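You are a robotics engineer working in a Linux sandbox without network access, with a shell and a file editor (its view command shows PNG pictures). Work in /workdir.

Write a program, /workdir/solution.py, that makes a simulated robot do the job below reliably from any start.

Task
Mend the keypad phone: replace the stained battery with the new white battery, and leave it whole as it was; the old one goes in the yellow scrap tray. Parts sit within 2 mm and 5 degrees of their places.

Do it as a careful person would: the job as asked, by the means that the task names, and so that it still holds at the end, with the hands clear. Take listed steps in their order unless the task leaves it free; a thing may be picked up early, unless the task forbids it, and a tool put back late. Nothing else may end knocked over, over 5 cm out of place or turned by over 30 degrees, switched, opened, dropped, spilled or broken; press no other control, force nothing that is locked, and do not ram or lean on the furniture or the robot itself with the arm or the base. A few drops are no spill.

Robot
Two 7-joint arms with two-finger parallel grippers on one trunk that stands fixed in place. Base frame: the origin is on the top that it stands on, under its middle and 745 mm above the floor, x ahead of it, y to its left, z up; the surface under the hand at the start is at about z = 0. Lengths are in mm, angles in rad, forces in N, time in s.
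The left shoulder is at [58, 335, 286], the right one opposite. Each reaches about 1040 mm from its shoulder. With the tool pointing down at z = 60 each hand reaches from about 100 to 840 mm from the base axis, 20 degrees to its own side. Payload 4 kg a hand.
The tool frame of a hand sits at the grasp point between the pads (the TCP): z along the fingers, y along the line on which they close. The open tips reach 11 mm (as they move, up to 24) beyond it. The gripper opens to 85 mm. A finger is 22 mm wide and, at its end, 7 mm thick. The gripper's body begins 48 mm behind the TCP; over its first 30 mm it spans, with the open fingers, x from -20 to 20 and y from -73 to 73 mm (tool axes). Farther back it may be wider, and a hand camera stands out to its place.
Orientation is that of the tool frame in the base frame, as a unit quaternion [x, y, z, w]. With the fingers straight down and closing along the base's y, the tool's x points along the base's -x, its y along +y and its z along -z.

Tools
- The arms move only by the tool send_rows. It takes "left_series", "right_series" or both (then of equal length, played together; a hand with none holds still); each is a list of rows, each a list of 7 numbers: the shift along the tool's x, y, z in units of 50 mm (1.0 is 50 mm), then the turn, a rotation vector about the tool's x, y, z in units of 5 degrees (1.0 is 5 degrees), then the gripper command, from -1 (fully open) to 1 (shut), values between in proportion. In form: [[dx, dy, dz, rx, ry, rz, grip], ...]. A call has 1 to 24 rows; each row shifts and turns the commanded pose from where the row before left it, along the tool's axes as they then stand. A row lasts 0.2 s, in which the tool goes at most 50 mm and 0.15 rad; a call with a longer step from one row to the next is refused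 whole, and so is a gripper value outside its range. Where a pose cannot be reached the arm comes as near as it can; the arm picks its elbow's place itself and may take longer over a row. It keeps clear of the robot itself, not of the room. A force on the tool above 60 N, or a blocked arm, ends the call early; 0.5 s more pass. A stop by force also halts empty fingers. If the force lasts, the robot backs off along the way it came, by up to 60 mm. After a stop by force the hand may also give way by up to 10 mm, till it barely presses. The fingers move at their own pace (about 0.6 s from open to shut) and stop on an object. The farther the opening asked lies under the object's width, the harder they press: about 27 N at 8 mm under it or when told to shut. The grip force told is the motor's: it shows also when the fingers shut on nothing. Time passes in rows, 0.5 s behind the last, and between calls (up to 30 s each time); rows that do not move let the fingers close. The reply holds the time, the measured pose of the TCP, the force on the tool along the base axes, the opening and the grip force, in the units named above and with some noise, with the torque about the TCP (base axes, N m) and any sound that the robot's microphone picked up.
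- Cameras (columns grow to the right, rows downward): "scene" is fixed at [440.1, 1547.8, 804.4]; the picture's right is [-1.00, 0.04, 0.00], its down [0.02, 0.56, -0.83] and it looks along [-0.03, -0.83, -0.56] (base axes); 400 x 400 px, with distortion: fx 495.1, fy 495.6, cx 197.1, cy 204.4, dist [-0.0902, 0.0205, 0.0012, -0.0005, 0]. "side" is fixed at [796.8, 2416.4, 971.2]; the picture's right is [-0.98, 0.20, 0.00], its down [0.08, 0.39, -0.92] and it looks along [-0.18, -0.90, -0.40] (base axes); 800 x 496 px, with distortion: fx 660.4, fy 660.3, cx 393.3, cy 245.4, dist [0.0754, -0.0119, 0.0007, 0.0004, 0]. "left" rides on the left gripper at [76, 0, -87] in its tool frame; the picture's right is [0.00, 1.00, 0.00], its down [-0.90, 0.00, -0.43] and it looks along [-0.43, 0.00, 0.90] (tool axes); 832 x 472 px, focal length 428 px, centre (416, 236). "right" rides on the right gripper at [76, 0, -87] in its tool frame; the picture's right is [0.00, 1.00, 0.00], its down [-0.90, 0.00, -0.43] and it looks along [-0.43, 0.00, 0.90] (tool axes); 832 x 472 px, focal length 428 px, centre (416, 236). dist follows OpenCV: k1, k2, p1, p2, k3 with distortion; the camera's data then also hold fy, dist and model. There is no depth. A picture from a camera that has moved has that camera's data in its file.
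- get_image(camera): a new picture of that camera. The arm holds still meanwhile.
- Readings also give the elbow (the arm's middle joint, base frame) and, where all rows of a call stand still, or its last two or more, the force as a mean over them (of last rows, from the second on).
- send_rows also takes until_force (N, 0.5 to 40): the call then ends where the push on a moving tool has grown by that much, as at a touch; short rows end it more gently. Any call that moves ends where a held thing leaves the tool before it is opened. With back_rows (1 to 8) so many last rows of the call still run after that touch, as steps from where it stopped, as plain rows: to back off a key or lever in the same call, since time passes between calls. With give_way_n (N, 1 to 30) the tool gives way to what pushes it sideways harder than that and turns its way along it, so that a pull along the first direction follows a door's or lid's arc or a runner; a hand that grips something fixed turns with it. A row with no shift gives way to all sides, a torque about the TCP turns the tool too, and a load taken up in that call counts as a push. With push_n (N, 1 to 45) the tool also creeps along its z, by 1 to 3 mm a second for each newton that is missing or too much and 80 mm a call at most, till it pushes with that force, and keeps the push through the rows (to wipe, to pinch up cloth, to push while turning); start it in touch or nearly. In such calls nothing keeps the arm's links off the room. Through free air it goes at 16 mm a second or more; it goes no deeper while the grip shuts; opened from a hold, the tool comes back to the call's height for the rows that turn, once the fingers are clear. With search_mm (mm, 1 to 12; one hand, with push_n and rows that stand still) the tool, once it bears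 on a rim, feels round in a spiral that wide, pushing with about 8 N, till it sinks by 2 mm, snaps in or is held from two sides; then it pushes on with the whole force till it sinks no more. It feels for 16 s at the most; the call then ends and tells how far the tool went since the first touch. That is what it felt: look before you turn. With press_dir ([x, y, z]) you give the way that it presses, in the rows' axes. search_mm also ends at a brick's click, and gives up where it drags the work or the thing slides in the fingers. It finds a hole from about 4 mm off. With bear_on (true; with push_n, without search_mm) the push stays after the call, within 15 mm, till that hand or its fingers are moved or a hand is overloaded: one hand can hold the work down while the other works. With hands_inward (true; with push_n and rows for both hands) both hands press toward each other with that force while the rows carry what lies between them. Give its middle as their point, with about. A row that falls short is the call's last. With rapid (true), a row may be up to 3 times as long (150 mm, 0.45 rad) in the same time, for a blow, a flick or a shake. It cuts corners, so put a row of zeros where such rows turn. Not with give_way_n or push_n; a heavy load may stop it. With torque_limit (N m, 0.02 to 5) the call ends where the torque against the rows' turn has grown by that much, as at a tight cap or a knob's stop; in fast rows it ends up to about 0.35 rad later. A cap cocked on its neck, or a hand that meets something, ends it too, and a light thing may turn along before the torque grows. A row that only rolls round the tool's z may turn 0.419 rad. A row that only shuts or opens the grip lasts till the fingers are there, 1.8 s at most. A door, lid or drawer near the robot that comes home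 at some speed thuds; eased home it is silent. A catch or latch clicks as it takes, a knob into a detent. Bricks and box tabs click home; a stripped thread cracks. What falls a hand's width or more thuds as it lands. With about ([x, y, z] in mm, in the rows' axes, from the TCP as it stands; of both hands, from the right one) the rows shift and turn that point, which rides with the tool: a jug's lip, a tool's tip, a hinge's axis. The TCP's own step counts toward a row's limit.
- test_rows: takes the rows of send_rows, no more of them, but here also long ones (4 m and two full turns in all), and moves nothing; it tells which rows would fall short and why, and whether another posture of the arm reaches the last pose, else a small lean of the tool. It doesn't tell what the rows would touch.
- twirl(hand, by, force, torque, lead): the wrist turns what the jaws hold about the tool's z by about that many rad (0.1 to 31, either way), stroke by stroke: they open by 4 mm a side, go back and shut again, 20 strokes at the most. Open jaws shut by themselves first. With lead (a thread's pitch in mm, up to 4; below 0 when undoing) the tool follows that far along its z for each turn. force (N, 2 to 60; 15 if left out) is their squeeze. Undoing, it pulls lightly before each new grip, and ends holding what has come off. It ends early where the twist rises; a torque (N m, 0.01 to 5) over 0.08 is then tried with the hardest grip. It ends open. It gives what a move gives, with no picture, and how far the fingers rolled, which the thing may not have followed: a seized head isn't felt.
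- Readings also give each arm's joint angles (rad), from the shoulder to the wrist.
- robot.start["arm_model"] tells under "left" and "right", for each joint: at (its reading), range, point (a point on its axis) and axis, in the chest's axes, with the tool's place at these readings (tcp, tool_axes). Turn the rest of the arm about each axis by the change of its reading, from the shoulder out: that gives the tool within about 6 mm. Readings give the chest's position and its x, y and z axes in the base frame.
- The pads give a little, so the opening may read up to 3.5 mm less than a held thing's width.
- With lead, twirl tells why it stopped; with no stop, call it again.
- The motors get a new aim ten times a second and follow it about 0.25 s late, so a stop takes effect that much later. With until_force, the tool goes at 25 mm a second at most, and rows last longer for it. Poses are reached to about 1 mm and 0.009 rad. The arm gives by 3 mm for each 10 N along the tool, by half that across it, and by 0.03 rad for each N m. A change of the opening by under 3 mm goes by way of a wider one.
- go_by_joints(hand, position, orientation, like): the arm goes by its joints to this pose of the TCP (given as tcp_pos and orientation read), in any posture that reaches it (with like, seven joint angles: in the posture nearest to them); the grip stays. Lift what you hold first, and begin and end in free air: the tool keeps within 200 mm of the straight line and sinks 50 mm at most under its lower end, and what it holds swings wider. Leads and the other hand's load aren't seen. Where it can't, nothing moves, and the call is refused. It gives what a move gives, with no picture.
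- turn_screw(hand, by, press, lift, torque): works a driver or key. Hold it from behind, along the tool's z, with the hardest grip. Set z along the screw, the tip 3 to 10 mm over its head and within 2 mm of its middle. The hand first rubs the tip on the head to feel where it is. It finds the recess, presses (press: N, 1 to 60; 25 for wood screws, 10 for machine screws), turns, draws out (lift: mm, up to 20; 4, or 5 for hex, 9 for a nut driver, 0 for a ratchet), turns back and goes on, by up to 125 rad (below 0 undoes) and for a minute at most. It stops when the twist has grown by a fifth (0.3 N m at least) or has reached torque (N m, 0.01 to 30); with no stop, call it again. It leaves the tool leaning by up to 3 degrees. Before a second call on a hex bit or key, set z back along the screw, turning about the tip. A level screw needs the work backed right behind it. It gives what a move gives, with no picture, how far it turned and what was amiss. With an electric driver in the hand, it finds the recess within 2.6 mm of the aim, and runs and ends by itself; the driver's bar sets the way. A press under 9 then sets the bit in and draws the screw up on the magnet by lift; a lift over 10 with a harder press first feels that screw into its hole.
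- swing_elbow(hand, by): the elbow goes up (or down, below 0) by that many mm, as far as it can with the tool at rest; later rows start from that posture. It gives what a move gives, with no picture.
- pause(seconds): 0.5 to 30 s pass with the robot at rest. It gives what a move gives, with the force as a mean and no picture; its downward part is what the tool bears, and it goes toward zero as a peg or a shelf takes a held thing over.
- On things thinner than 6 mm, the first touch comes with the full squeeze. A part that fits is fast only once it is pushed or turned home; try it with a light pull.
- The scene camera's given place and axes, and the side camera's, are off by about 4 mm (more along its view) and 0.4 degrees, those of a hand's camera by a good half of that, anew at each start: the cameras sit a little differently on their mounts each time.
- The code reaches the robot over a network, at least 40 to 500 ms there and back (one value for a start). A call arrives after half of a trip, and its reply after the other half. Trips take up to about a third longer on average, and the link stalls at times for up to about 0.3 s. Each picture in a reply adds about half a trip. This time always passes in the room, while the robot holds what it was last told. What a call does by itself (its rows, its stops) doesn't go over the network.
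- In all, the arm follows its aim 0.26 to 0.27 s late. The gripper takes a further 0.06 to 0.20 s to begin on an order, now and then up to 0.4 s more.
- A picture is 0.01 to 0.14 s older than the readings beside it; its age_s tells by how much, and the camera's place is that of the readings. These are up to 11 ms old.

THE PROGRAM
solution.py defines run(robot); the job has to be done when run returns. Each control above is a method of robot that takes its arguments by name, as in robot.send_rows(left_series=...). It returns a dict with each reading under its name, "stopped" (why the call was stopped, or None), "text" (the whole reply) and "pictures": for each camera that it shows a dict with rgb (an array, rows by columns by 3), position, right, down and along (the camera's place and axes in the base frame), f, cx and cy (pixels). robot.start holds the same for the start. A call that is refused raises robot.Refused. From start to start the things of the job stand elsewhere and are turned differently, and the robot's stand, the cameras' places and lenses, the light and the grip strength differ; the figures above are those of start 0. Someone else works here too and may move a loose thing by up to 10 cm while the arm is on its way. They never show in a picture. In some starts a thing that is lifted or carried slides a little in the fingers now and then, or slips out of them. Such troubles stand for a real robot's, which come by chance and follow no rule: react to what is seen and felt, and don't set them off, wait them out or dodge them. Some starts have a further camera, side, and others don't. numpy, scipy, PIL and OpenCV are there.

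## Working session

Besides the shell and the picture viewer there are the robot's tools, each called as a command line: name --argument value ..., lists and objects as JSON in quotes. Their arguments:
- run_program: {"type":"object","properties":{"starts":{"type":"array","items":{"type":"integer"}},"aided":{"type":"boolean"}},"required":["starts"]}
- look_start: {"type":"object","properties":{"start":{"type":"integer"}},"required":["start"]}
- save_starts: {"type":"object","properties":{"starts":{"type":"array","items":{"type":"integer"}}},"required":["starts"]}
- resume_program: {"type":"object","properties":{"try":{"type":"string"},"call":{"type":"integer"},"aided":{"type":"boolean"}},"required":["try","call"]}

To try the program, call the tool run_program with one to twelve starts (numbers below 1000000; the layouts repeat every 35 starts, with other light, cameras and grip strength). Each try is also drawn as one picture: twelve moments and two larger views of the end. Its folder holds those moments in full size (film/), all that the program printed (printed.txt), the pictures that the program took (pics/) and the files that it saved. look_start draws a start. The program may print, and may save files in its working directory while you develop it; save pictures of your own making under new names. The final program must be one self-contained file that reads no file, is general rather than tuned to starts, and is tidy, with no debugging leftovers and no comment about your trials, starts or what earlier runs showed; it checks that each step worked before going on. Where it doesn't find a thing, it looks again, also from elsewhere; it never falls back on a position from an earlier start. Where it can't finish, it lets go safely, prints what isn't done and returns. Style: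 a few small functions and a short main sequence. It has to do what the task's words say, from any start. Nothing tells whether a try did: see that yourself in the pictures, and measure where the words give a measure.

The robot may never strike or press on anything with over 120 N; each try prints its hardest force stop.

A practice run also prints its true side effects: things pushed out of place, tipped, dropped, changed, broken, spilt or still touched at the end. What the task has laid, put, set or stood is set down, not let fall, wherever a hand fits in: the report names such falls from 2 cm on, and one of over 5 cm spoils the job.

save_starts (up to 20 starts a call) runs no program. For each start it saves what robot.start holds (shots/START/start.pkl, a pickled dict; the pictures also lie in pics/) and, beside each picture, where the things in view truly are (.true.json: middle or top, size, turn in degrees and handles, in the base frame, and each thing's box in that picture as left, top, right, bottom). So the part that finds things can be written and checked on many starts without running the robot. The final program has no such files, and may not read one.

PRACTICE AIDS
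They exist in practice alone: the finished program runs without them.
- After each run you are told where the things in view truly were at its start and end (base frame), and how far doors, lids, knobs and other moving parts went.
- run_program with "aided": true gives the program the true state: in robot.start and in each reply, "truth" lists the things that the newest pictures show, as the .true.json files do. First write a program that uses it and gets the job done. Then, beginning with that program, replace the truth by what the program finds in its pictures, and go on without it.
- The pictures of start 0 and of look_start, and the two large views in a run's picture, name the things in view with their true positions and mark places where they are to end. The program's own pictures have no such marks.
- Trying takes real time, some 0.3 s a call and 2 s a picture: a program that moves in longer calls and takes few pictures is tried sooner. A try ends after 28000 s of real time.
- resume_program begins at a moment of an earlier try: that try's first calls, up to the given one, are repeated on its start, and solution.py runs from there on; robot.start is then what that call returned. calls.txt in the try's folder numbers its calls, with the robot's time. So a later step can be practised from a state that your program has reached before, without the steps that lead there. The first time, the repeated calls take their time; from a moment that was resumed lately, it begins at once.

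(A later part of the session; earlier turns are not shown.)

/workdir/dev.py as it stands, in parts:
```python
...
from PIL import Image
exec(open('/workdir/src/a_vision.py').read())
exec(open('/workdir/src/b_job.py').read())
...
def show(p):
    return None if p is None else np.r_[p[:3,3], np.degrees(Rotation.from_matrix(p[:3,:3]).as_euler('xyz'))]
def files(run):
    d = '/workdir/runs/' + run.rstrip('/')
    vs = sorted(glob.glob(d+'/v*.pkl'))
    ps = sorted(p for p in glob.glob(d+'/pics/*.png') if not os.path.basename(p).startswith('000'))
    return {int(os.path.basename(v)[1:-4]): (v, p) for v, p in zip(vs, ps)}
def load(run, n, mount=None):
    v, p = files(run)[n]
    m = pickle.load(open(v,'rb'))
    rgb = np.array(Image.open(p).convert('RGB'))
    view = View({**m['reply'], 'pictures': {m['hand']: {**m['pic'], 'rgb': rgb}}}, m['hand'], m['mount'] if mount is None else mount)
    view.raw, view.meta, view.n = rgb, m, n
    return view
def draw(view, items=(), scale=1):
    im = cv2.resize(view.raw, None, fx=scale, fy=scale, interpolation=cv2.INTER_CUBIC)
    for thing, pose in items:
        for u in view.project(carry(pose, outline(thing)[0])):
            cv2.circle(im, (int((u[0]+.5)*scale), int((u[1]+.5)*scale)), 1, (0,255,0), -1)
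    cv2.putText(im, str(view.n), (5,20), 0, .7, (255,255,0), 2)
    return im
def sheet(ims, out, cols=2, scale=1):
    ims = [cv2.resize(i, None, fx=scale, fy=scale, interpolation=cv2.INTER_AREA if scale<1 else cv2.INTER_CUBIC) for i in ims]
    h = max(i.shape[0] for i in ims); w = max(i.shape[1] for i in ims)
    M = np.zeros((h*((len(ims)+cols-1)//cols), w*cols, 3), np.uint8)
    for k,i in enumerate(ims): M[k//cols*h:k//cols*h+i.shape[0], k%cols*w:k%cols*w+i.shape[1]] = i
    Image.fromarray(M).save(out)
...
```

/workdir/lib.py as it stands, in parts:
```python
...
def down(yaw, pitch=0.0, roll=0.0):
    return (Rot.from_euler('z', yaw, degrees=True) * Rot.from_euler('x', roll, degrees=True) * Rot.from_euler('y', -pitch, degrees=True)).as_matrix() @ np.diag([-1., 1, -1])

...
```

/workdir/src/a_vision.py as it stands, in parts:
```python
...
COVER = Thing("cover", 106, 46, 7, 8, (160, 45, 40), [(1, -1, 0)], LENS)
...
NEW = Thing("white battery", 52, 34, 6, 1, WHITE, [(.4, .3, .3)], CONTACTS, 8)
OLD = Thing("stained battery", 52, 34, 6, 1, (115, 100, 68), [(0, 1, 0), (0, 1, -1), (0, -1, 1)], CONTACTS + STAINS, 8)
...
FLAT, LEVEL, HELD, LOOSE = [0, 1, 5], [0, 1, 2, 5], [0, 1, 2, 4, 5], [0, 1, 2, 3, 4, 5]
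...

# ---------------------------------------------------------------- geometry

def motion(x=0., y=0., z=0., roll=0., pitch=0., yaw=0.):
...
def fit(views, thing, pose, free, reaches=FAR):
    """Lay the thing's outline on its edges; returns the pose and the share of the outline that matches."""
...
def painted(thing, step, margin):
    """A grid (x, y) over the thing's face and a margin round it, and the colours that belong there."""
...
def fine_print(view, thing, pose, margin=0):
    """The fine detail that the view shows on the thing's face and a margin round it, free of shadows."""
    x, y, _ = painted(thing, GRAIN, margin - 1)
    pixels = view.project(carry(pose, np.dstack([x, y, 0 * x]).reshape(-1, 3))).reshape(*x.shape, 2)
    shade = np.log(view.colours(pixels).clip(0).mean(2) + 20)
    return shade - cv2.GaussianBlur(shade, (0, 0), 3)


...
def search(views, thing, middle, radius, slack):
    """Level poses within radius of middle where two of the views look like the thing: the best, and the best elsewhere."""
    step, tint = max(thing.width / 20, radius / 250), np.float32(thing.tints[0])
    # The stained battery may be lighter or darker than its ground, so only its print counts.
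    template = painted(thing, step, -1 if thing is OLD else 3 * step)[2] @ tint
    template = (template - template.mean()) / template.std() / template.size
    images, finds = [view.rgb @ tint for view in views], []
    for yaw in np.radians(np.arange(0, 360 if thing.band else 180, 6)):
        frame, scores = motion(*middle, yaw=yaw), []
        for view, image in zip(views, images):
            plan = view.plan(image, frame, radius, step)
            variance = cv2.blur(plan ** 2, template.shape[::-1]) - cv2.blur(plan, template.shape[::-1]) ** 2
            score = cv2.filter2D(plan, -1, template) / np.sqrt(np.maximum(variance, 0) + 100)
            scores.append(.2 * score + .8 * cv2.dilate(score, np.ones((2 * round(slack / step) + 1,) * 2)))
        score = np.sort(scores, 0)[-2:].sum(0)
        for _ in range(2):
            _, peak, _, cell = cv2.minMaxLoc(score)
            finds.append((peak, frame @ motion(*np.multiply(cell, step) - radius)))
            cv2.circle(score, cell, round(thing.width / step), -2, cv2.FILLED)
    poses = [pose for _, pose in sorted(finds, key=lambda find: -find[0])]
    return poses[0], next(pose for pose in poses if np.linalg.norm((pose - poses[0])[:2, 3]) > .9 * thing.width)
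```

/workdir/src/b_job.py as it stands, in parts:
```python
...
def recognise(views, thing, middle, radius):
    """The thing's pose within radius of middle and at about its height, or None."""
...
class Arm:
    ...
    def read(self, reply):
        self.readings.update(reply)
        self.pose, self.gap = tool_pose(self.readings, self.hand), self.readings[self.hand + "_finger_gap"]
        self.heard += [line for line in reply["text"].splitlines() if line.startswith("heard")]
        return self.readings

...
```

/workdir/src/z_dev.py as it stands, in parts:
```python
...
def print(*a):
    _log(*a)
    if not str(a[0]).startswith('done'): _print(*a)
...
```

View /workdir/runs/017_start34/film.png

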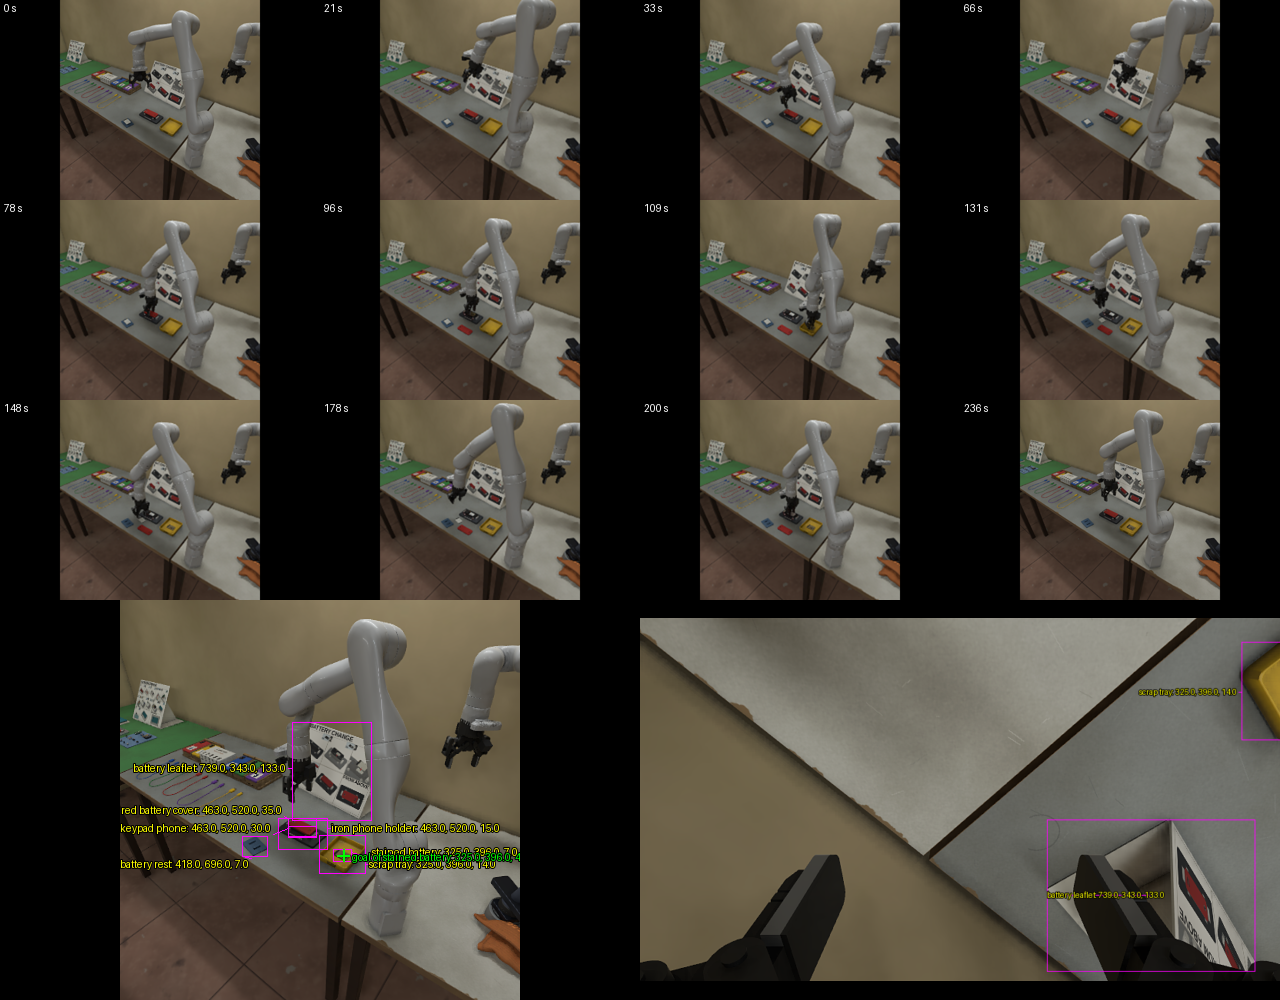

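```bash
cd /workdir && python3 -c "
from dev import *
ims=[]
for run,lo in (('016_start21',44),('016_start23',169),('016_start26',126),('016_start30',43),('016_start22',175),('016_start32',80)):
    ns=[n for n in files(run) if n>=lo][:1]
    ims+=[draw(load(run,n)) for n in ns]
sheet(ims,'v1.png',2,1)
"
```

```text
(no output)
```

View /workdir/v1.png

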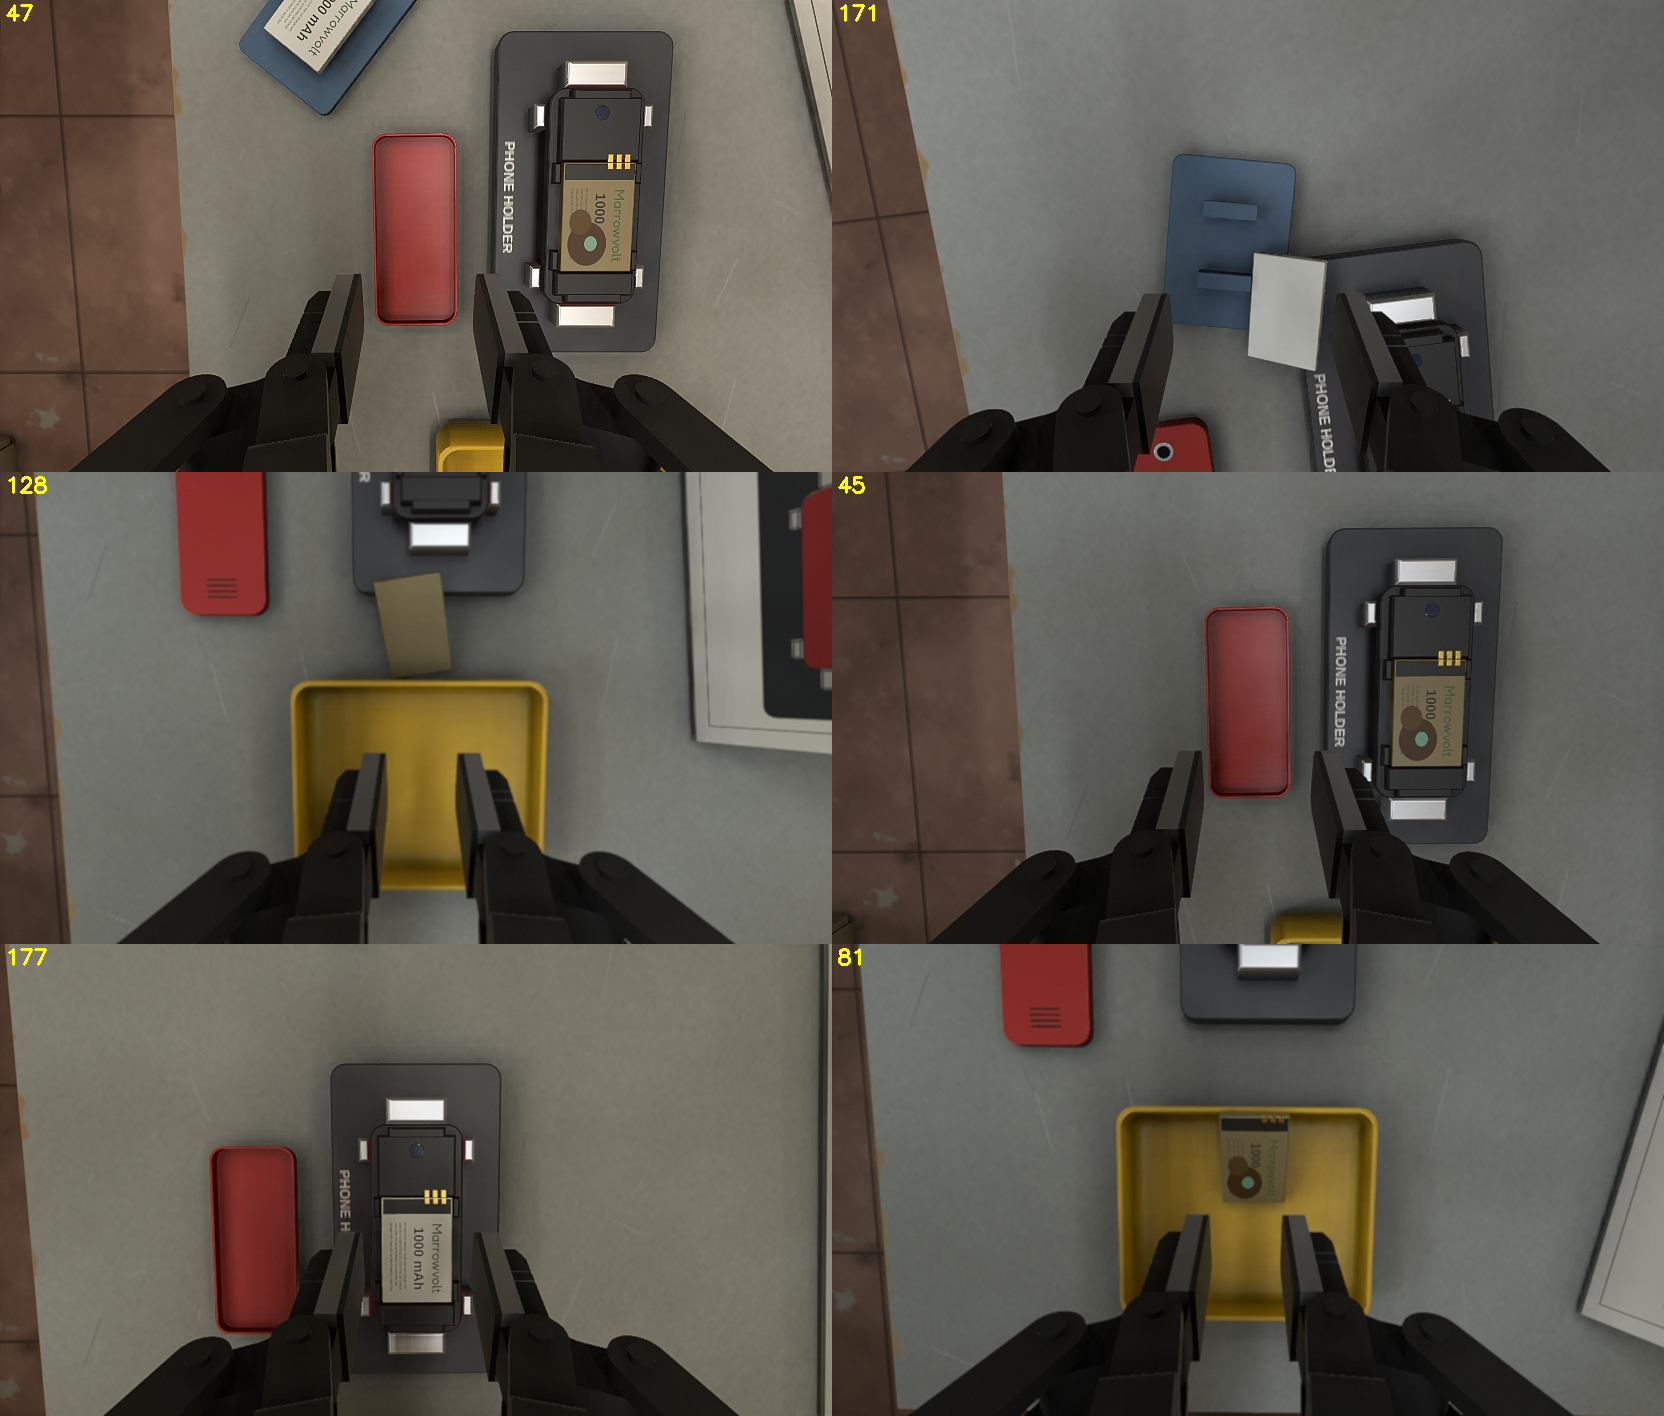

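```bash
cd /workdir && awk '/FIT/{last=$0; next} {if(last!=""){print last; last=""}; print}' runs/016_start23/log.txt | awk '/DROPPED white/{p=1} p' | head -60 | cut -c1-190; python3 -c "
import pickle
s=pickle.load(open('shots/0/start.pkl','rb'))
for h in ('left','right'):
    m=s['arm_model'][h]; print(h); [print(' ',k,m[k]) for k in m]
"; grep -h SPOT runs/017_start*/log.txt
```

```text
     DROPPED white battery 2 8
  135 t224.0 travel<find<find_again n2 459.9 569.7 130.8 -0.2 0.2 41.8 f 2 gap 22.2 
  136 t225.2 travel<find<find_again n3 459.3 569.3 131.2 -0.0 -20.1 41.8 f 1 gap 22.2 
  137 LOOK find<find_again 
  138 t226.7 travel<find<find_again n3 460.3 568.5 202.3 0.0 -20.2 41.8 f 1 gap 22.2 
  139 t227.6 travel<find<find_again n1 460.3 568.2 201.8 -0.0 -20.1 41.8 f 1 gap 22.2 
  140 LOOK find<find_again 
     FIT white battery [137, 140] free6 match 0.81 [478.63 608.79 43.91 56.89 -4.92 36.41] TRUE [472.0, 609.0, 11.0] -144.0 153
  141 t235.0 travel<find<find_again n3 458.1 568.9 272.2 -0.1 -20.2 41.8 f 0 gap 22.2 
  142 t235.9 travel<find<find_again n1 458.1 568.7 271.5 -0.0 -20.1 41.8 f 1 gap 22.2 
  143 LOOK find<find_again 
     FIT white battery [137, 140, 143] free6 match 0.79 [478.49 612.73 11.53 45.71 -4.80 36.39] TRUE [472.0, 609.0, 11.0] -144.0 153
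  144 t240.0 open_to<pick n1 458.1 568.7 271.5 -0.0 -20.1 41.8 f 0 gap 48.0 
  145 t242.0 travel<close_in<pick n7 501.6 570.8 272.3 44.7 -4.9 36.4 f 1 gap 48.0 
  146 t244.1 travel<close_in<pick n7 505.6 570.3 58.5 44.5 -5.0 36.3 f 11 gap 49.5 
  147 LOOK close_in<pick 
     FIT white battery [147] free6 match 0.36 [488.68 604.84 16.45 12.12 -18.47 17.71] TRUE [472.0, 609.0, 11.0] -144.0 153
  148 t245.7 pick n3 503.1 571.3 75.8 44.7 -4.9 36.3 f 1 gap 47.9 
  149 t246.7 travel<find<find_again<pick n2 504.8 570.6 136.2 44.5 -5.0 36.4 f 1 gap 47.9 
  150 t248.6 travel<find<find_again<pick n6 502.5 570.4 136.9 0.3 -20.2 36.2 f 0 gap 47.9 
  151 LOOK find<find_again<pick 
  152 t250.0 travel<find<find_again<pick n3 503.5 571.6 206.7 0.1 -20.1 36.2 f 1 gap 47.9 
  153 t250.9 travel<find<find_again<pick n1 503.5 571.3 206.3 0.2 -20.1 36.2 f 1 gap 47.9 
  154 LOOK find<find_again<pick 
     FIT white battery [151, 154] free6 match 0.64 [451.10 501.88 -4.52 44.84 -1.06 46.22] TRUE [472.0, 609.0, 11.0] -144.0 153
  155 t258.4 travel<find<find_again<pick n3 503.4 570.2 278.9 0.2 -20.1 36.2 f 0 gap 47.9 
  156 t259.3 travel<find<find_again<pick n1 503.5 569.7 278.0 0.2 -20.1 36.2 f 1 gap 47.9 
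  157 LOOK find<find_again<pick 
     FIT white battery [151, 154, 157] free6 match 0.38 [454.80 505.86 7.24 47.62 -0.49 45.64] TRUE [472.0, 609.0, 11.0] -144.0 153
  158 t270.5 travel<find<find_again<pick n2 502.8 571.6 320.6 0.2 -20.2 36.1 f 0 gap 47.9 
  159 t271.8 travel<find<find_again<pick n3 427.6 579.7 318.7 0.1 -20.6 33.5 f 1 gap 47.9 
  160 LOOK find<find_again<pick 
     FIT white battery [154, 157, 160] free6 match 0.79 [475.51 616.45 13.08 -38.73 -1.01 37.04] TRUE [472.0, 609.0, 11.0] -144.0 153
  161 t275.7 open_to<pick n1 428.1 579.6 318.7 0.1 -20.4 33.5 f 1 gap 47.9 
  162 t277.5 travel<close_in<pick n6 448.6 649.5 319.8 -38.8 -0.9 36.8 f 1 gap 47.9 
  163 t279.8 travel<close_in<pick n8 449.3 650.7 65.6 -38.9 -1.0 36.8 f 1 gap 47.9 
  164 LOOK close_in<pick 
     FIT white battery [164] free6 match 0.79 [476.00 618.34 19.97 -13.94 9.83 23.60] TRUE [472.0, 609.0, 11.0] -144.0 153
  165 t282.8 feel<close_in<pick n10 464.0 625.7 45.2 -30.1 -3.2 37.4 f 3 gap 47.9 ['stopped in row 10 TOUCH']
  166 t286.7 feel<settle<close_in<pick n15 471.6 620.5 29.3 -28.5 -3.1 38.1 f 4 gap 50.7 ['stopped in row 15 TOUCH']
  167 LOOK close_in<pick 
     FIT white battery [167] free6 match 0.38 [481.15 621.87 25.42 -25.26 -16.83 51.63] TRUE [473.0, 599.0, 16.0] -146.0 173
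  168 t288.1 pick n2 470.2 620.9 47.9 -28.5 -3.0 38.1 f 0 gap 48.7 
  169 t289.7 travel<find<find_again<pick n2 469.8 620.3 109.3 -28.6 -2.9 38.1 f 1 gap 48.7 
  170 t291.4 travel<find<find_again<pick n5 469.7 619.7 107.8 0.0 -19.8 37.9 f 1 gap 48.7 
  171 LOOK find<find_again<pick 
  172 t292.8 travel<find<find_again<pick n3 470.6 620.5 179.4 -0.1 -19.9 37.9 f 1 gap 48.7 
  173 t293.6 travel<find<find_again<pick n1 470.2 620.4 179.2 -0.1 -19.9 37.9 f 0 gap 48.7 
  174 LOOK find<find_again<pick 
     FIT white battery [171, 174] free6 match 0.21 [443.35 787.46 -0.22 1.40 2.68 136.53] TRUE [472.0, 600.0, 15.0] -146.0 158
  175 t301.6 travel<find<find_again<pick n3 469.5 619.6 247.6 -0.1 -19.9 37.9 f 1 gap 48.7 
  176 t302.4 travel<find<find_again<pick n1 470.6 619.1 247.5 -0.1 -19.8 37.9 f 0 gap 48.7 
  177 LOOK find<find_again<pick 
     FIT white battery [171, 174, 177] free6 match 0.74 [477.62 608.73 37.26 -41.85 6.36 34.65] TRUE [472.0, 600.0, 15.0] -146.0 158
  178 t312.7 travel<find<find_again<pick n3 470.3 620.0 317.8 -0.1 -19.9 37.8 f 1 gap 48.7 
  179 t313.6 travel<find<find_again<pick n1 470.3 620.3 317.2 -0.1 -19.8 37.9 f 1 gap 48.7 
  180 LOOK find<find_again<pick 
     FIT white battery [174, 177, 180] free6 match 0.76 [477.61 609.57 47.45 -43.61 5.92 34.81] TRUE [472.0, 600.0, 15.0] -146.0 158
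  181 t323.4 travel<find<find_again<pick n2 424.2 582.5 318.8 0.1 -20.2 34.1 f 1 gap 48.7 
  182 LOOK find<find_again<pick 
left
  at [-0.32062, 0.2248, 0.41905, 1.49959, -0.09163, 1.43676, -2.3993]
  range [[-3.05433, 3.05433], [-2.19911, 2.19911], [-3.05433, 3.05433], [0.03491, 2.53073], [-3.05433, 3.05433], [-2.04204, 2.04204], [-3.05433, 3.05433]]
  point [[60.0, 330.0, -128.3], [58.3, 335.1, 0.0], [100.8, 355.9, 205.1], [149.5, 366.0, 409.6], [305.9, 500.9, 381.2], [383.4, 571.8, 367.0], [383.5, 571.6, 199.5]]
  axis [[0.0, 0.0, -1.0], [-0.3152, 0.949, 0.0], [0.2115, 0.0703, 0.9748], [-0.6643, 0.7419, 0.0907], [0.7301, 0.6701, -0.1338], [-0.6762, 0.7367, 0.0], [-0.0001, -0.0001, -1.0]]
  slides [False, False, False, False, False, False, False]
  tcp [383.5, 571.6, 57.5]
  tool_axes [[-1.0, -0.0003, 0.0001], [-0.0003, 1.0, -0.0001], [-0.0001, -0.0001, -1.0]]
right
  at [0.8875, 0.53756, -0.03805, 1.41721, 0.02112, 1.187, 2.21378]
  range [[-3.05433, 3.05433], [-2.19911, 2.19911], [-3.05433, 3.05433], [0.03491, 2.53073], [-3.05433, 3.05433], [-2.04204, 2.04204], [-3.05433, 3.05433]]
  point [[60.0, -330.0, -128.3], [64.2, -333.4, 0.0], [137.1, -253.9, 180.7], [200.1, -166.5, 361.6], [310.9, -7.9, 283.7], [369.6, 70.8, 244.0], [369.5, 70.9, 76.6]]
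  axis [[0.0, 0.0, 1.0], [-0.7755, 0.6314, 0.0], [-0.3233, -0.3971, -0.8589], [-0.7955, 0.6056, 0.0195], [-0.5559, -0.7422, 0.3743], [-0.8004, 0.5994, -0.0001], [-0.0001, 0.0, 1.0]]
  slides [False, False, False, False, False, False, False]
  tcp [369.5, 70.9, -65.5]
  tool_axes [[-1.0, -0.0002, -0.0001], [-0.0002, 1.0, 0.0], [0.0001, 0.0, -1.0]]
     SPOT [329.21 575.24 8.06 0.00 0.00 44.79] [-56. 134.]
     SPOT [349.89 573.92 7.52 0.00 0.00 44.86] [-42. 118.]
     SPOT [680.69 -316.36 6.90 0.00 0.00 -44.93] [-40. 118.]
     SPOT [353.09 576.13 7.23 0.00 0.00 45.08] [-38. 118.]
     SPOT [322.65 574.89 7.64 0.00 0.00 45.01] [-60. 138.]
     SPOT [353.02 577.88 8.38 0.00 0.00 45.11] [-36. 118.]
     SPOT [350.07 573.52 7.71 0.00 0.00 45.09] [-42. 118.]
     SPOT [680.01 -316.22 6.59 0.00 0.00 -44.89] [-40. 118.]
     SPOT [348.54 574.92 7.64 0.00 0.00 45.03] [-42. 120.]
     SPOT [349.78 573.82 7.16 0.00 0.00 44.95] [-42. 118.]
     SPOT [349.58 573.75 7.59 0.00 0.00 44.87] [-42. 118.]
     SPOT [355.26 579.58 7.70 0.00 0.00 44.88] [-34. 118.]
```

```bash
cd /workdir && awk '/FIT/{last=$0; next} {if(last!=""){print last; last=""}; print}' runs/016_start32/log.txt | awk '/DROPPED stained/{p=1} p' | sed -n '14,62p' | cut -c1-330; sed -n '95,104p' runs/016_start32/calls.txt | cut -c1-300
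```

```text
  89 t137.5 travel<find<find_again n2 326.9 395.4 320.4 -0.0 -19.6 45.1 f 1 gap 22.1 
  90 t139.1 travel<find<find_again n4 273.5 386.6 320.7 -0.2 -19.8 13.6 f 1 gap 22.1 
  91 LOOK find<find_again 
     FIT stained battery [88, 91] free6 match 0.93 [347.79 412.87 22.83 -1.65 -27.79 45.61] TRUE [348.0, 413.0, 19.0] -135.0 28
  92 t142.3 open_to<pick n1 273.4 386.4 320.4 -0.3 -19.8 13.5 f 1 gap 48.0 
  93 t144.3 travel<close_in<pick n6 325.7 393.1 320.6 -1.8 -27.4 45.9 f 1 gap 48.0 
  94 t146.0 travel<close_in<pick n7 324.0 392.0 182.9 -1.8 -27.5 45.9 f 1 gap 48.0 
  95 LOOK close_in<pick 
     FIT stained battery [95] free6 match 0.98 [347.70 412.79 25.28 -2.12 -29.27 46.00] TRUE [348.0, 413.0, 19.0] -135.0 28
  96 t147.7 feel<close_in<pick n8 329.2 394.8 177.6 -1.3 -27.3 45.6 f 1 gap 48.0 
  97 LOOK close_in<pick 
     FIT stained battery [95, 97] free6 match 0.95 [347.73 413.01 23.76 -1.83 -28.67 45.78] TRUE [348.0, 413.0, 19.0] -135.0 28
  98 t149.6 feel<close_in<pick n24 331.9 395.5 171.9 -1.3 -27.4 46.0 f 1 gap 48.0 
  99 t151.0 feel<close_in<pick n7 333.8 395.7 166.2 -0.9 -27.1 45.9 f 1 gap 48.0 
  100 t152.5 feel<settle<close_in<pick n24 335.0 395.7 162.3 -1.0 -26.7 45.8 f 1 gap 48.0 
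  101 t154.1 feel<settle<close_in<pick n19 337.1 396.0 157.7 -0.5 -26.6 45.6 f 1 gap 48.0 
  102 t155.7 feel<settle<close_in<pick n24 338.7 396.3 153.3 -0.4 -26.6 45.6 f 1 gap 48.0 
  103 t157.4 feel<settle<close_in<pick n16 340.4 396.5 149.1 0.0 -26.4 45.9 f 1 gap 48.0 
  104 t159.0 feel<settle<close_in<pick n24 342.2 396.8 143.8 0.0 -26.0 45.9 f 1 gap 48.0 
  105 t160.7 feel<settle<close_in<pick n13 344.0 397.0 139.2 0.5 -25.8 45.8 f 1 gap 48.0 
  106 t162.3 feel<settle<close_in<pick n24 345.3 396.8 134.9 0.6 -25.8 45.6 f 0 gap 48.0 
  107 t164.0 feel<settle<close_in<pick n10 346.7 397.7 129.7 0.8 -25.5 45.5 f 0 gap 48.0 
  108 t165.6 feel<settle<close_in<pick n24 349.2 398.1 125.7 0.8 -25.5 45.5 f 1 gap 48.0 
  109 t167.1 feel<settle<close_in<pick n7 349.5 398.8 121.4 1.0 -25.4 45.9 f 0 gap 48.0 
  110 LOOK close_in<pick 
     FIT stained battery [110] free6 match 0.98 [347.71 412.94 21.17 -1.09 -27.52 45.66] TRUE [348.0, 413.0, 19.0] -135.0 28
  111 t168.6 pick n3 350.9 398.8 141.6 1.0 -25.4 45.8 f 0 gap 48.0 
  112 t169.7 open_to<pick n1 350.5 397.9 141.6 1.0 -25.4 45.8 f 1 gap 40.8 
  113 t170.6 travel<close_in<pick n1 339.9 392.4 142.9 0.7 -26.1 45.5 f 0 gap 40.8 
  114 t171.4 travel<close_in<pick n1 341.1 391.9 139.7 0.7 -26.0 45.4 f 1 gap 40.8 
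  115 LOOK close_in<pick 
     FIT stained battery [115] free6 match 1.00 [347.27 413.26 18.43 -1.94 -26.32 45.61] TRUE [348.0, 413.0, 19.0] -135.0 28
  116 t174.6 feel<close_in<pick n10 353.3 404.7 101.5 1.1 -23.3 45.4 f 1 gap 40.8 
  117 LOOK close_in<pick 
     FIT stained battery [115, 117] free6 match 1.00 [347.43 413.03 20.04 -1.00 -27.09 45.44] TRUE [348.0, 413.0, 19.0] -135.0 28
  118 t176.0 feel<close_in<pick n16 353.6 405.2 100.4 1.1 -23.3 45.4 f 1 gap 40.8 
  119 t178.2 feel<settle<close_in<pick n22 355.8 404.5 93.4 1.1 -23.3 45.4 f 1 gap 40.8 
  120 t179.7 feel<settle<close_in<pick n20 356.6 405.3 89.9 1.1 -23.3 45.8 f 0 gap 40.8 
  121 t181.1 feel<settle<close_in<pick n19 357.7 405.0 86.6 1.6 -23.2 45.7 f 1 gap 40.8 
  122 t182.4 feel<settle<close_in<pick n18 357.9 405.1 83.9 1.6 -23.1 45.7 f 1 gap 40.8 
  123 t183.6 feel<settle<close_in<pick n17 358.9 405.0 81.9 1.6 -23.2 45.7 f 1 gap 40.8 
  124 LOOK close_in<pick 
     FIT stained battery [124] free6 match 1.00 [347.25 412.77 20.02 -0.50 -27.38 45.29] TRUE [348.0, 413.0, 19.0] -135.0 28
  125 t185.2 pick n3 359.2 404.9 102.5 1.6 -23.3 45.7 f 1 gap 40.8 
  126 t186.6 open_to<drag_clear<pick n1 359.4 405.1 102.0 1.6 -23.3 45.7 f 1 gap 0.0 
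  127 t187.5 travel<drag_clear<pick n1 355.3 404.5 102.6 1.2 -24.0 45.3 f 1 gap 0.0 
  128 t188.4 travel<drag_clear<pick n1 356.8 403.9 91.8 1.7 -23.7 45.2 f 1 gap 0.0 
  129 t191.0 feel<drag_clear<pick n15 358.4 403.3 80.6 1.9 -23.2 45.5 f 1 gap 0.0 
  130 t192.5 drag_clear<pick n4 359.6 403.7 110.9 1.9 -23.3 45.5 f 1 gap 0.0 
95 146.2 s get_image
96 147.7 s send_rows
97 147.8 s get_image
98 149.6 s send_rows
99 151.0 s send_rows
100 152.5 s send_rows
101 154.1 s send_rows
102 155.7 s send_rows
103 157.4 s send_rows
104 159.0 s send_rows
```

```bash
cd /workdir && cat t_rec.py; python3 - <<'E'
import pickle,glob
m=pickle.load(open(sorted(glob.glob('runs/016_start26/v*.pkl'))[-3],'rb'))
print(m['who']); 
for t in m['reply'].get('truth',[]): print(t)
E
```

```text
from t_bat2 import *
import sys, time
# recognise() on every run of consecutive find views, against the truth
NAMES = {'cover':'red battery cover','white battery':'white battery','stained battery':'stained battery'}
for run in sys.argv[1:]:
    F = files(run); ns = sorted(F); truth = {}; prev = []
    out = []
    for n in ns:
        m = pickle.load(open(F[n][0],'rb'))
        for t in m['reply'].get('truth') or []:
            if 'centre' in t: truth[t['name']] = t
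        if 'find_again' not in m['who']: prev = []; continue
        prev = prev[-2:] + [load(run, n)]
        if len(prev) < 2: continue
        for th in (OLD, NEW):
            t = truth.get(NAMES[th.name])
            if t is None: continue
            c = np.array(t['centre']) + [0,0,3]
            vis = sum(v.shows(c + np.array([[20,20,0],[-20,-20,0],[20,-20,0],[-20,20,0]])).all() for v in prev)
            t0 = time.time(); p = recognise(prev, th, np.r_[c[:2]+[40,-30], 20], 180)
            ok = 'none' if p is None else ('ok' if np.linalg.norm(p[:3,3]-c) < 6 else 'WRONG %s' % show(p))
            out.append(f"{n}{th.name[0]}{vis}:{ok}" + (f"({time.time()-t0:.0f}s)" if p is None else ''))
    print(run, ' '.join(out), flush=True)
find<find_again<scrap_old
{'name': 'white battery', 'centre': [621.0, 677.0, 16.0], 'size': [52.0, 34.0, 6.0], 'yaw': -140.0, 'tilt': 0, 'foot_top_z': [13.0, 19.0]}
{'name': 'keypad phone', 'centre': [463.0, 520.0, 30.0], 'size': [106.0, 46.0, 12.0], 'yaw': -135.0, 'tilt': 0, 'foot_top_z': [24.0, 36.0]}
{'name': 'red battery cover', 'centre': [351.0, 572.0, 4.0], 'size': [106.0, 46.0, 7.0], 'yaw': -135.0, 'tilt': 0, 'foot_top_z': [0.0, 7.0]}
{'name': 'stained battery', 'centre': [382.0, 456.0, 11.0], 'size': [52.0, 34.0, 6.0], 'yaw': 54.0, 'tilt': 162, 'foot_top_z': [0.0, 23.0]}
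{'name': 'yellow scrap tray', 'top': [325.0, 396.0, 4.0], 'size': [100.0, 120.0], 'yaw': -135.0}
{'name': 'scrap tray', 'centre': [325.0, 396.0, 14.0], 'size': [110.0, 130.0, 28.0], 'yaw': -135.0, 'tilt': 0, 'foot_top_z': [0.0, 28.0]}
```

```bash
cd /workdir && python3 - <<'E'
import re
a=open('src/a_vision.py').read()
a=a.replace('''    step, tint = max(thing.width / 20, radius / 250), np.float32(thing.tints[0])
    # The stained battery may be lighter or darker than its ground, so only its print counts.
    template = painted(thing, step, -1 if thing is OLD else 3 * step)[2] @ tint
''','''    step, tint = max(thing.width / 20, radius / 250), np.float32(thing.tints[0 if thing.marks else -1])
    # The stained battery may be lighter or darker than its ground: only its print counts, or its back's outline either way.
    template = painted(thing, step, -1 if thing is OLD else 3 * step)[2] @ tint
''')
a=a.replace('''np.maximum(variance, 0) + 100)
''','''np.maximum(variance, 0) + 100)
            score = abs(score) if thing == back_of(OLD) else score
''')
a=a.replace('''# ---------------------------------------------------------------- geometry
''','''def back_of(thing):
    """The plain face that shows when the thing lies upside down."""
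    return thing._replace(marks=(), band=0)


# ---------------------------------------------------------------- geometry
''')
open('src/a_vision.py','w').write(a)
E
cat > t_back.py <<'E'
from dev import *
import sys, time
NAMES = {'cover':'red battery cover','white battery':'white battery','stained battery':'stained battery'}
def plainness(views, back, pose):
    return [round(float(np.percentile(abs(fine_print(v, back, pose, -3)), 99.5)), 2) for v in views]
for run in sys.argv[1:]:
    F = files(run); ns = sorted(F); truth = {}; prev = []; k = 0
    for n in ns:
        m = pickle.load(open(F[n][0],'rb'))
        for t in m['reply'].get('truth') or []:
            if 'centre' in t: truth[t['name']] = t
        if 'find_again' not in m['who']: prev = []; k = 0; continue
        prev = prev[-2:] + [load(run, n)]; k += 1
        if len(prev) < 2 or k > 4: continue
        for th in (COVER, OLD, NEW):
            t = truth.get(NAMES[th.name])
            if t is None: continue
            c = np.array(t['centre']) + [0,0,3]
            if np.linalg.norm((prev[0].tool[:3,3] - c)[:2]) > 110: continue
            back = back_of(th)
            t0 = time.time(); p = recognise(prev, back, np.r_[prev[0].tool[:2,3], 20], 180)
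            ok = 'none' if p is None else ('at' if np.linalg.norm(p[:3,3]-c) < 8 else 'ELSEWHERE')
            print(run, n, th.name, 'tilt', t.get('tilt'), ok, f'{time.time()-t0:.0f}s', '' if p is None else (f'match {fit(prev, back, p, FLAT, (1,))[1]:.2f}', plainness(prev, back, p), show(p).round(1)), flush=True)
E
(python3 t_back.py 016_start21 016_start22 016_start23 016_start24 016_start26 016_start30 > /tmp/b1.txt 2>&1 &) ; timeout 560 python3 t_back.py 016_start27 016_start29 016_start31 016_start33 > /tmp/b2.txt 2>&1; sleep 5; cat /tmp/b1.txt /tmp/b2.txt
```

```text
016_start21 50 cover tilt 180 at 1s ('match 1.00', [0.05, 0.03], array([388.3, 567.8,   9.5,   0. ,   0. ,  45.7]))
016_start21 50 stained battery tilt 0 ELSEWHERE 1s ('match 0.95', [0.74, 0.65], array([451.2, 507.1,  42.9,  14.6,  -0.6,  45.4]))
016_start21 53 cover tilt 180 at 1s ('match 1.00', [0.05, 0.03, 0.02], array([388.3, 567.8,   9.6,   0. ,   0. ,  45.7]))
016_start21 53 stained battery tilt 0 ELSEWHERE 1s ('match 0.74', [0.45, 0.3, 0.2], array([429.8, 682.3,   7.7,  25.9, -38.7,  -8.5]))
016_start21 56 cover tilt 180 at 1s ('match 1.00', [0.03, 0.02, 0.02], array([388.3, 567.8,  10.3,   0. ,   0. ,  45.7]))
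016_start21 56 stained battery tilt 0 ELSEWHERE 1s ('match 1.00', [0.35, 0.29, 0.29], array([435.5, 680.1,  19.6,   0. ,   0. ,   6.7]))
016_start22 47 cover tilt 19 at 1s ('match 1.00', [0.42, 0.34], array([401.7, 553.8,  15.3, -26.4,  -0.1,  45. ]))
016_start22 47 stained battery tilt 0 at 3s ('match 1.00', [0.67, 0.4], array([451.2, 508.7,  37.5,   0. ,   0. ,  45.1]))
016_start22 85 stained battery tilt 34 none 2s 
016_start22 92 stained battery tilt 34 none 5s 
016_start22 94 stained battery tilt 34 none 6s 
016_start22 136 white battery tilt 15 ELSEWHERE 1s ('match 0.85', [0.26, 0.17], array([534.5, 603.2,   6. ,  -0.9,  33.8,   6.3]))
016_start22 180 cover tilt 180 none 3s 
016_start22 180 white battery tilt 0 at 1s ('match 0.96', [0.3, 0.22], array([457. , 514. ,  37. ,   0. ,   0. ,  44.9]))
016_start22 183 cover tilt 180 none 4s 
016_start22 183 white battery tilt 0 at 1s ('match 0.98', [0.3, 0.22, 0.16], array([457. , 514. ,  36.9,   0. ,   0. ,  44.9]))
016_start22 186 cover tilt 180 none 4s 
016_start22 186 white battery tilt 0 at 1s ('match 0.93', [0.22, 0.17, 0.16], array([457. , 514.1,  37.1,   0. ,   0. ,  44.9]))
016_start23 51 cover tilt 0 at 1s ('match 1.00', [0.32, 0.34], array([370.9, 559.7,   7.7,   0. ,   0. ,  46.8]))
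016_start23 89 stained battery tilt 18 none 2s 
016_start23 92 stained battery tilt 18 none 4s 
016_start23 98 stained battery tilt 18 ELSEWHERE 1s ('match 0.65', [0.16, 0.18], array([445. , 645.8,  -0.7,   0. ,   0. , 124.6]))
016_start23 100 stained battery tilt 18 none 7s 
016_start23 140 white battery tilt 153 none 4s 
016_start23 143 white battery tilt 153 none 4s 
016_start23 154 white battery tilt 153 ELSEWHERE 3s ('match 0.73', [0.39, 0.29], array([460.4, 508.8,  31.6,   0. ,   0. ,  45.7]))
016_start23 157 white battery tilt 153 ELSEWHERE 4s ('match 0.25', [0.2, 0.14, 0.09], array([684. , 466.5,  46. ,   1.6, -24.8,  46.8]))
016_start23 160 white battery tilt 153 at 2s ('match 0.70', [0.13, 0.08, 0.0], array([472. , 606.9,  10.4,  42.8,   6.3,  36.6]))
016_start23 174 white battery tilt 158 at 1s ('match 1.00', [0.01, 0.0], array([470.1, 599.5,  12. , -24.5,  -1.9,  35. ]))
016_start23 177 white battery tilt 158 at 1s ('match 0.98', [0.01, 0.0, 0.01], array([470.2, 599.9,  12.6, -26.2,  -2.4,  35.2]))
016_start23 180 white battery tilt 158 ELSEWHERE 1s ('match 1.00', [0.0, 0.01, 0.01], array([470. , 600.2,  10.2, -27.6,  -0.1,  35. ]))
016_start24 47 cover tilt 0 at 1s ('match 1.00', [0.23, 0.25], array([384.2, 563.6,   7.6,   0. ,   0. ,  44.4]))
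016_start24 93 stained battery tilt 7 at 1s ('match 0.96', [0.2, 0.16], array([447. , 505.7,  40.2,   6.2,   6.4,  55.3]))
016_start24 100 stained battery tilt 7 at 1s ('match 0.91', [0.15, 0.15], array([447. , 505.3,  41.9,   0. ,   0. ,  55.4]))
016_start24 102 stained battery tilt 7 ELSEWHERE 2s ('match 0.63', [0.24, 0.16, 0.3], array([447. , 506.2,  50.3,  -2.7,  -0.3,  55.2]))
016_start24 148 white battery tilt 0 at 1s ('match 0.83', [0.33, 0.25], array([487.7, 544. ,  45. ,  -7.4,  -0.3,  49.1]))
016_start24 194 cover tilt 27 none 2s 
016_start24 194 white battery tilt 0 at 1s ('match 1.00', [0.27, 0.2], array([456.8, 513.9,  37.2,   0. ,   0. ,  45.2]))
016_start24 197 cover tilt 27 none 4s 
016_start24 197 white battery tilt 0 at 1s ('match 0.98', [0.27, 0.2, 0.19], array([456.7, 513.9,  37.2,   0. ,   0. ,  45.2]))
016_start26 48 cover tilt 0 at 1s ('match 1.00', [0.26, 0.13], array([391.4, 548.6,   7.9,   0. ,   0. ,  44.8]))
016_start26 81 cover tilt 0 at 1s ('match 1.00', [0.33, 0.26], array([382.4, 557.6,   7.2,   0. ,   0. ,  44.8]))
016_start26 81 stained battery tilt 0 none 3s 
016_start26 131 stained battery tilt 162 ELSEWHERE 3s ('match 1.00', [0.07, 0.06], array([378.9, 454.5,  22.4, -29.7, -15.3,  54.7]))
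016_start27 50 cover tilt 0 at 1s ('match 1.00', [0.32, 0.22], array([393.5, 555.7,   8. ,   0. ,   0. ,  42.9]))
016_start27 53 cover tilt 0 at 1s ('match 1.00', [0.32, 0.22, 0.22], array([393.6, 555.8,   8. ,   0. ,   0. ,  42.9]))
016_start27 86 cover tilt 0 at 1s ('match 1.00', [0.53, 0.46], array([382. , 566.4,   7.8,   0. ,   0. ,  42.9]))
016_start27 86 stained battery tilt 0 none 2s 
016_start27 123 stained battery tilt 0 at 1s ('match 0.98', [0.23, 0.2], array([329.9, 417.2,   6.2,   0. ,   0. ,  43. ]))
016_start27 143 white battery tilt 0 at 1s ('match 1.00', [0.34, 0.25], array([597.1, 629.3,  19.4,   0. ,   0. ,  32.4]))
016_start27 162 white battery tilt 15 ELSEWHERE 1s ('match 0.72', [0.35, 0.24], array([552.7, 596.7,  36.3, -35.5,  -3.4,  34.6]))
016_start27 203 cover tilt 25 none 2s 
016_start27 203 white battery tilt 0 ELSEWHERE 1s ('match 0.86', [0.45, 0.28], array([452. , 507.1,  30. ,   5.8, -25.2,  44.9]))
016_start29 47 cover tilt 27 at 1s ('match 1.00', [0.43, 0.35], array([418. , 553.2,  17.3, -29.9,   0.7,  45. ]))
016_start29 47 stained battery tilt 0 none 2s 
016_start29 86 stained battery tilt 17 none 2s 
016_start29 89 stained battery tilt 17 none 3s 
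016_start29 99 stained battery tilt 17 none 6s 
016_start29 121 stained battery tilt 17 none 3s 
016_start29 161 white battery tilt 16 ELSEWHERE 1s ('match 0.72', [0.26, 0.17], array([537. , 664.5,  10.3,   0. , -18.2,  58.2]))
016_start29 205 cover tilt 0 at 1s ('match 1.00', [0.46, 0.38], array([396. , 550.9,   7.7,   0. ,   0. ,  44.3]))
016_start29 205 white battery tilt 0 none 4s 
016_start29 238 cover tilt 0 at 1s ('match 1.00', [0.47, 0.4], array([386.1, 559.9,   7.7,   0. ,   0. ,  44.3]))
016_start29 238 white battery tilt 0 none 2s 
016_start29 270 cover tilt 0 at 1s ('match 1.00', [0.46, 0.41], array([373.8, 570. ,   7.8,   0. ,   0. ,  44.5]))
016_start29 270 white battery tilt 0 none 3s 
016_start31 48 cover tilt 27 at 1s ('match 1.00', [0.42, 0.35], array([419.2, 552.7,  16.4, -21.1,   0.7,  45. ]))
016_start31 48 stained battery tilt 0 none 2s 
016_start31 59 cover tilt 0 at 1s ('match 1.00', [0.43, 0.36], array([447.4, 647.9,   6.7,   0. ,   0. ,  51.2]))
016_start31 59 stained battery tilt 0 none 2s 
016_start31 97 stained battery tilt 18 none 3s 
016_start31 104 stained battery tilt 18 none 5s 
016_start31 144 white battery tilt 8 at 3s ('match 0.83', [0.31, 0.19], array([466.9, 528.7,  40.3,  -1.6, -34.4,  47.2]))
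016_start31 187 cover tilt 32 ELSEWHERE 3s ('match 0.63', [0.38, 0.33], array([439.8, 539.1,   3.3,  15.6,  -7. ,  48.6]))
016_start31 187 white battery tilt 0 none 2s 
016_start33 47 cover tilt 39 at 1s ('match 1.00', [0.36, 0.31], array([427.8, 546. ,  24.7, -39. ,   6.8,  53.5]))
016_start33 47 stained battery tilt 0 ELSEWHERE 1s ('match 0.76', [0.41, 0.31], array([417.7, 656.5,  19.4,   1.1,   5.7,  81.2]))
016_start33 66 cover tilt 0 at 1s ('match 1.00', [0.3, 0.21], array([361.5, 560.8,   7.9,   0. ,   0. ,  29.3]))
016_start33 77 cover tilt 0 none 2s 
016_start33 77 stained battery tilt 0 ELSEWHERE 2s ('match 1.00', [0.35, 0.28], array([418.7, 663.8,  18.1,   0. ,   0. ,  80.6]))
016_start33 80 cover tilt 0 at 1s ('match 0.93', [0.41, 0.36, 0.3], array([273.9, 582.2,   5.1,   0. ,   0. ,  29.8]))
016_start33 80 stained battery tilt 0 ELSEWHERE 3s ('match 1.00', [0.37, 0.29, 0.24], array([418.7, 663.9,  17.8,   0. ,   0. ,  80.6]))
016_start33 116 stained battery tilt 0 at 1s ('match 0.76', [0.25, 0.25], array([431. , 488.8,  40.4,   0. ,   0. ,  45.6]))
016_start33 123 stained battery tilt 0 at 1s ('match 0.83', [0.18, 0.26], array([435.7, 493.6,  38.8,   0. ,   0. ,  45.7]))
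016_start33 125 stained battery tilt 0 ELSEWHERE 1s ('match 0.85', [0.18, 0.14, 0.14], array([418.1, 661.4,  20.2,   2.3,  19.4,  82.4]))
016_start33 149 stained battery tilt 0 at 2s ('match 0.95', [0.25, 0.2], array([436.2, 494.4,  42.8,   0. ,   0. ,  45.3]))
016_start33 156 stained battery tilt 0 at 1s ('match 0.89', [0.16, 0.16], array([435.9, 495.4,  37.1, -13.1,  14.5,  45.6]))
016_start33 158 stained battery tilt 0 ELSEWHERE 1s ('match 0.72', [0.17, 0.14, 0.14], array([418.2, 660.4,  21.6,   4.8,  19. ,  82.7]))
016_start33 203 white battery tilt 8 ELSEWHERE 1s ('match 0.76', [0.33, 0.23], array([425.7, 604.5,   6.9,   0. ,   0. ,  57.6]))
016_start33 246 cover tilt 0 none 3s 
016_start33 246 white battery tilt 0 ELSEWHERE 1s ('match 0.80', [0.7, 0.66], array([452.8, 507.3,  34.2,   0. ,   0. ,  45.1]))
016_start33 249 cover tilt 0 none 3s 
016_start33 249 white battery tilt 0 at 2s ('match 0.78', [0.74, 0.61, 0.45], array([451.6, 508.2,  37.3,   0. ,   0. ,  45.2]))
```

```bash
cd /workdir && for s in 21 22 23 24 26 27 28 29 30 31 32 33; do awk -v s=$s '/DROPPED/{d=$0; getline; n=0} d!=""&&/FIT/{n++; if(n==1){i=index($0,"TRUE"); print s, d, substr($0,i); d=""}}' runs/016_start$s/log.txt; done | sort -k3,3 -k4,4n
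```

```text
32      DROPPED cover 0 7 TRUE [455.0, 523.0, 38.0] -134.0 11
29      DROPPED cover 1 7 TRUE [396.0, 551.0, 4.0] -136.0 0
29      DROPPED cover 1 7 TRUE [419.0, 552.0, 14.0] -135.0 27
33      DROPPED cover 1 9 TRUE [327.0, 559.0, 4.0] -135.0 0
33      DROPPED cover 1 9 TRUE [429.0, 544.0, 22.0] -127.0 39
21      DROPPED cover 2 8 TRUE [388.0, 568.0, 4.0] -134.0 180
30      DROPPED cover 2 7 TRUE [396.0, 577.0, 4.0] -134.0 180
31      DROPPED cover 2 7 TRUE [419.0, 553.0, 14.0] -135.0 27
22      DROPPED cover 3 7 TRUE [403.0, 552.0, 11.0] -135.0 19
27      DROPPED cover 3 7 TRUE [412.0, 547.0, 13.0] -135.0 25
28      DROPPED cover 3 8 TRUE [410.0, 545.0, 13.0] -135.0 25
22      DROPPED cover 4 7 TRUE [392.0, 575.0, 4.0] -135.0 180
24      DROPPED cover 4 7 TRUE [384.0, 562.0, 4.0] -136.0 0
26      DROPPED cover 4 7 TRUE [391.0, 550.0, 4.0] -135.0 0
27      DROPPED cover 4 7 TRUE [393.0, 556.0, 4.0] -137.0 0
23      DROPPED cover 5 7 TRUE [371.0, 560.0, 4.0] -134.0 0
24      DROPPED cover 5 7 TRUE [420.0, 552.0, 14.0] -135.0 27
31      DROPPED cover 5 7 TRUE [440.0, 538.0, 29.0] -131.0 32
22      DROPPED stained battery 5 9 TRUE [383.0, 447.0, 17.0] -135.0 34
23      DROPPED stained battery 3 9 TRUE [381.0, 455.0, 11.0] -132.0 18
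24      DROPPED stained battery 0 9 TRUE [447.0, 504.0, 38.0] -125.0 7
26      DROPPED stained battery 5 9 TRUE [382.0, 456.0, 11.0] 54.0 162
27      DROPPED stained battery 7 9 TRUE [330.0, 418.0, 7.0] -137.0 0
28      DROPPED stained battery 5 9 TRUE [382.0, 448.0, 17.0] -135.0 34
29      DROPPED stained battery 2 9 TRUE [384.0, 449.0, 11.0] -135.0 17
31      DROPPED stained battery 3 9 TRUE [383.0, 453.0, 11.0] -130.0 18
32      DROPPED stained battery 7 9 TRUE [348.0, 413.0, 19.0] -135.0 28
33      DROPPED stained battery 1 9 TRUE [436.0, 494.0, 39.0] -134.0 0
22      DROPPED white battery 5 11 TRUE [536.0, 602.0, 11.0] -176.0 15
23      DROPPED white battery 2 8 TRUE [472.0, 609.0, 11.0] -144.0 153
24      DROPPED white battery 6 9 TRUE [493.0, 549.0, 39.0] -131.0 0
27      DROPPED white battery 2 10 TRUE [562.0, 602.0, 10.0] -146.0 15
28      DROPPED white battery 0 8 TRUE [465.0, 632.0, 6.0] -137.0 11
29      DROPPED white battery 1 12 TRUE [542.0, 673.0, 10.0] -122.0 16
31      DROPPED white battery 7 9 TRUE [471.0, 534.0, 39.0] -134.0 8
33      DROPPED white battery 2 8 TRUE [431.0, 611.0, 7.0] -123.0 8
```

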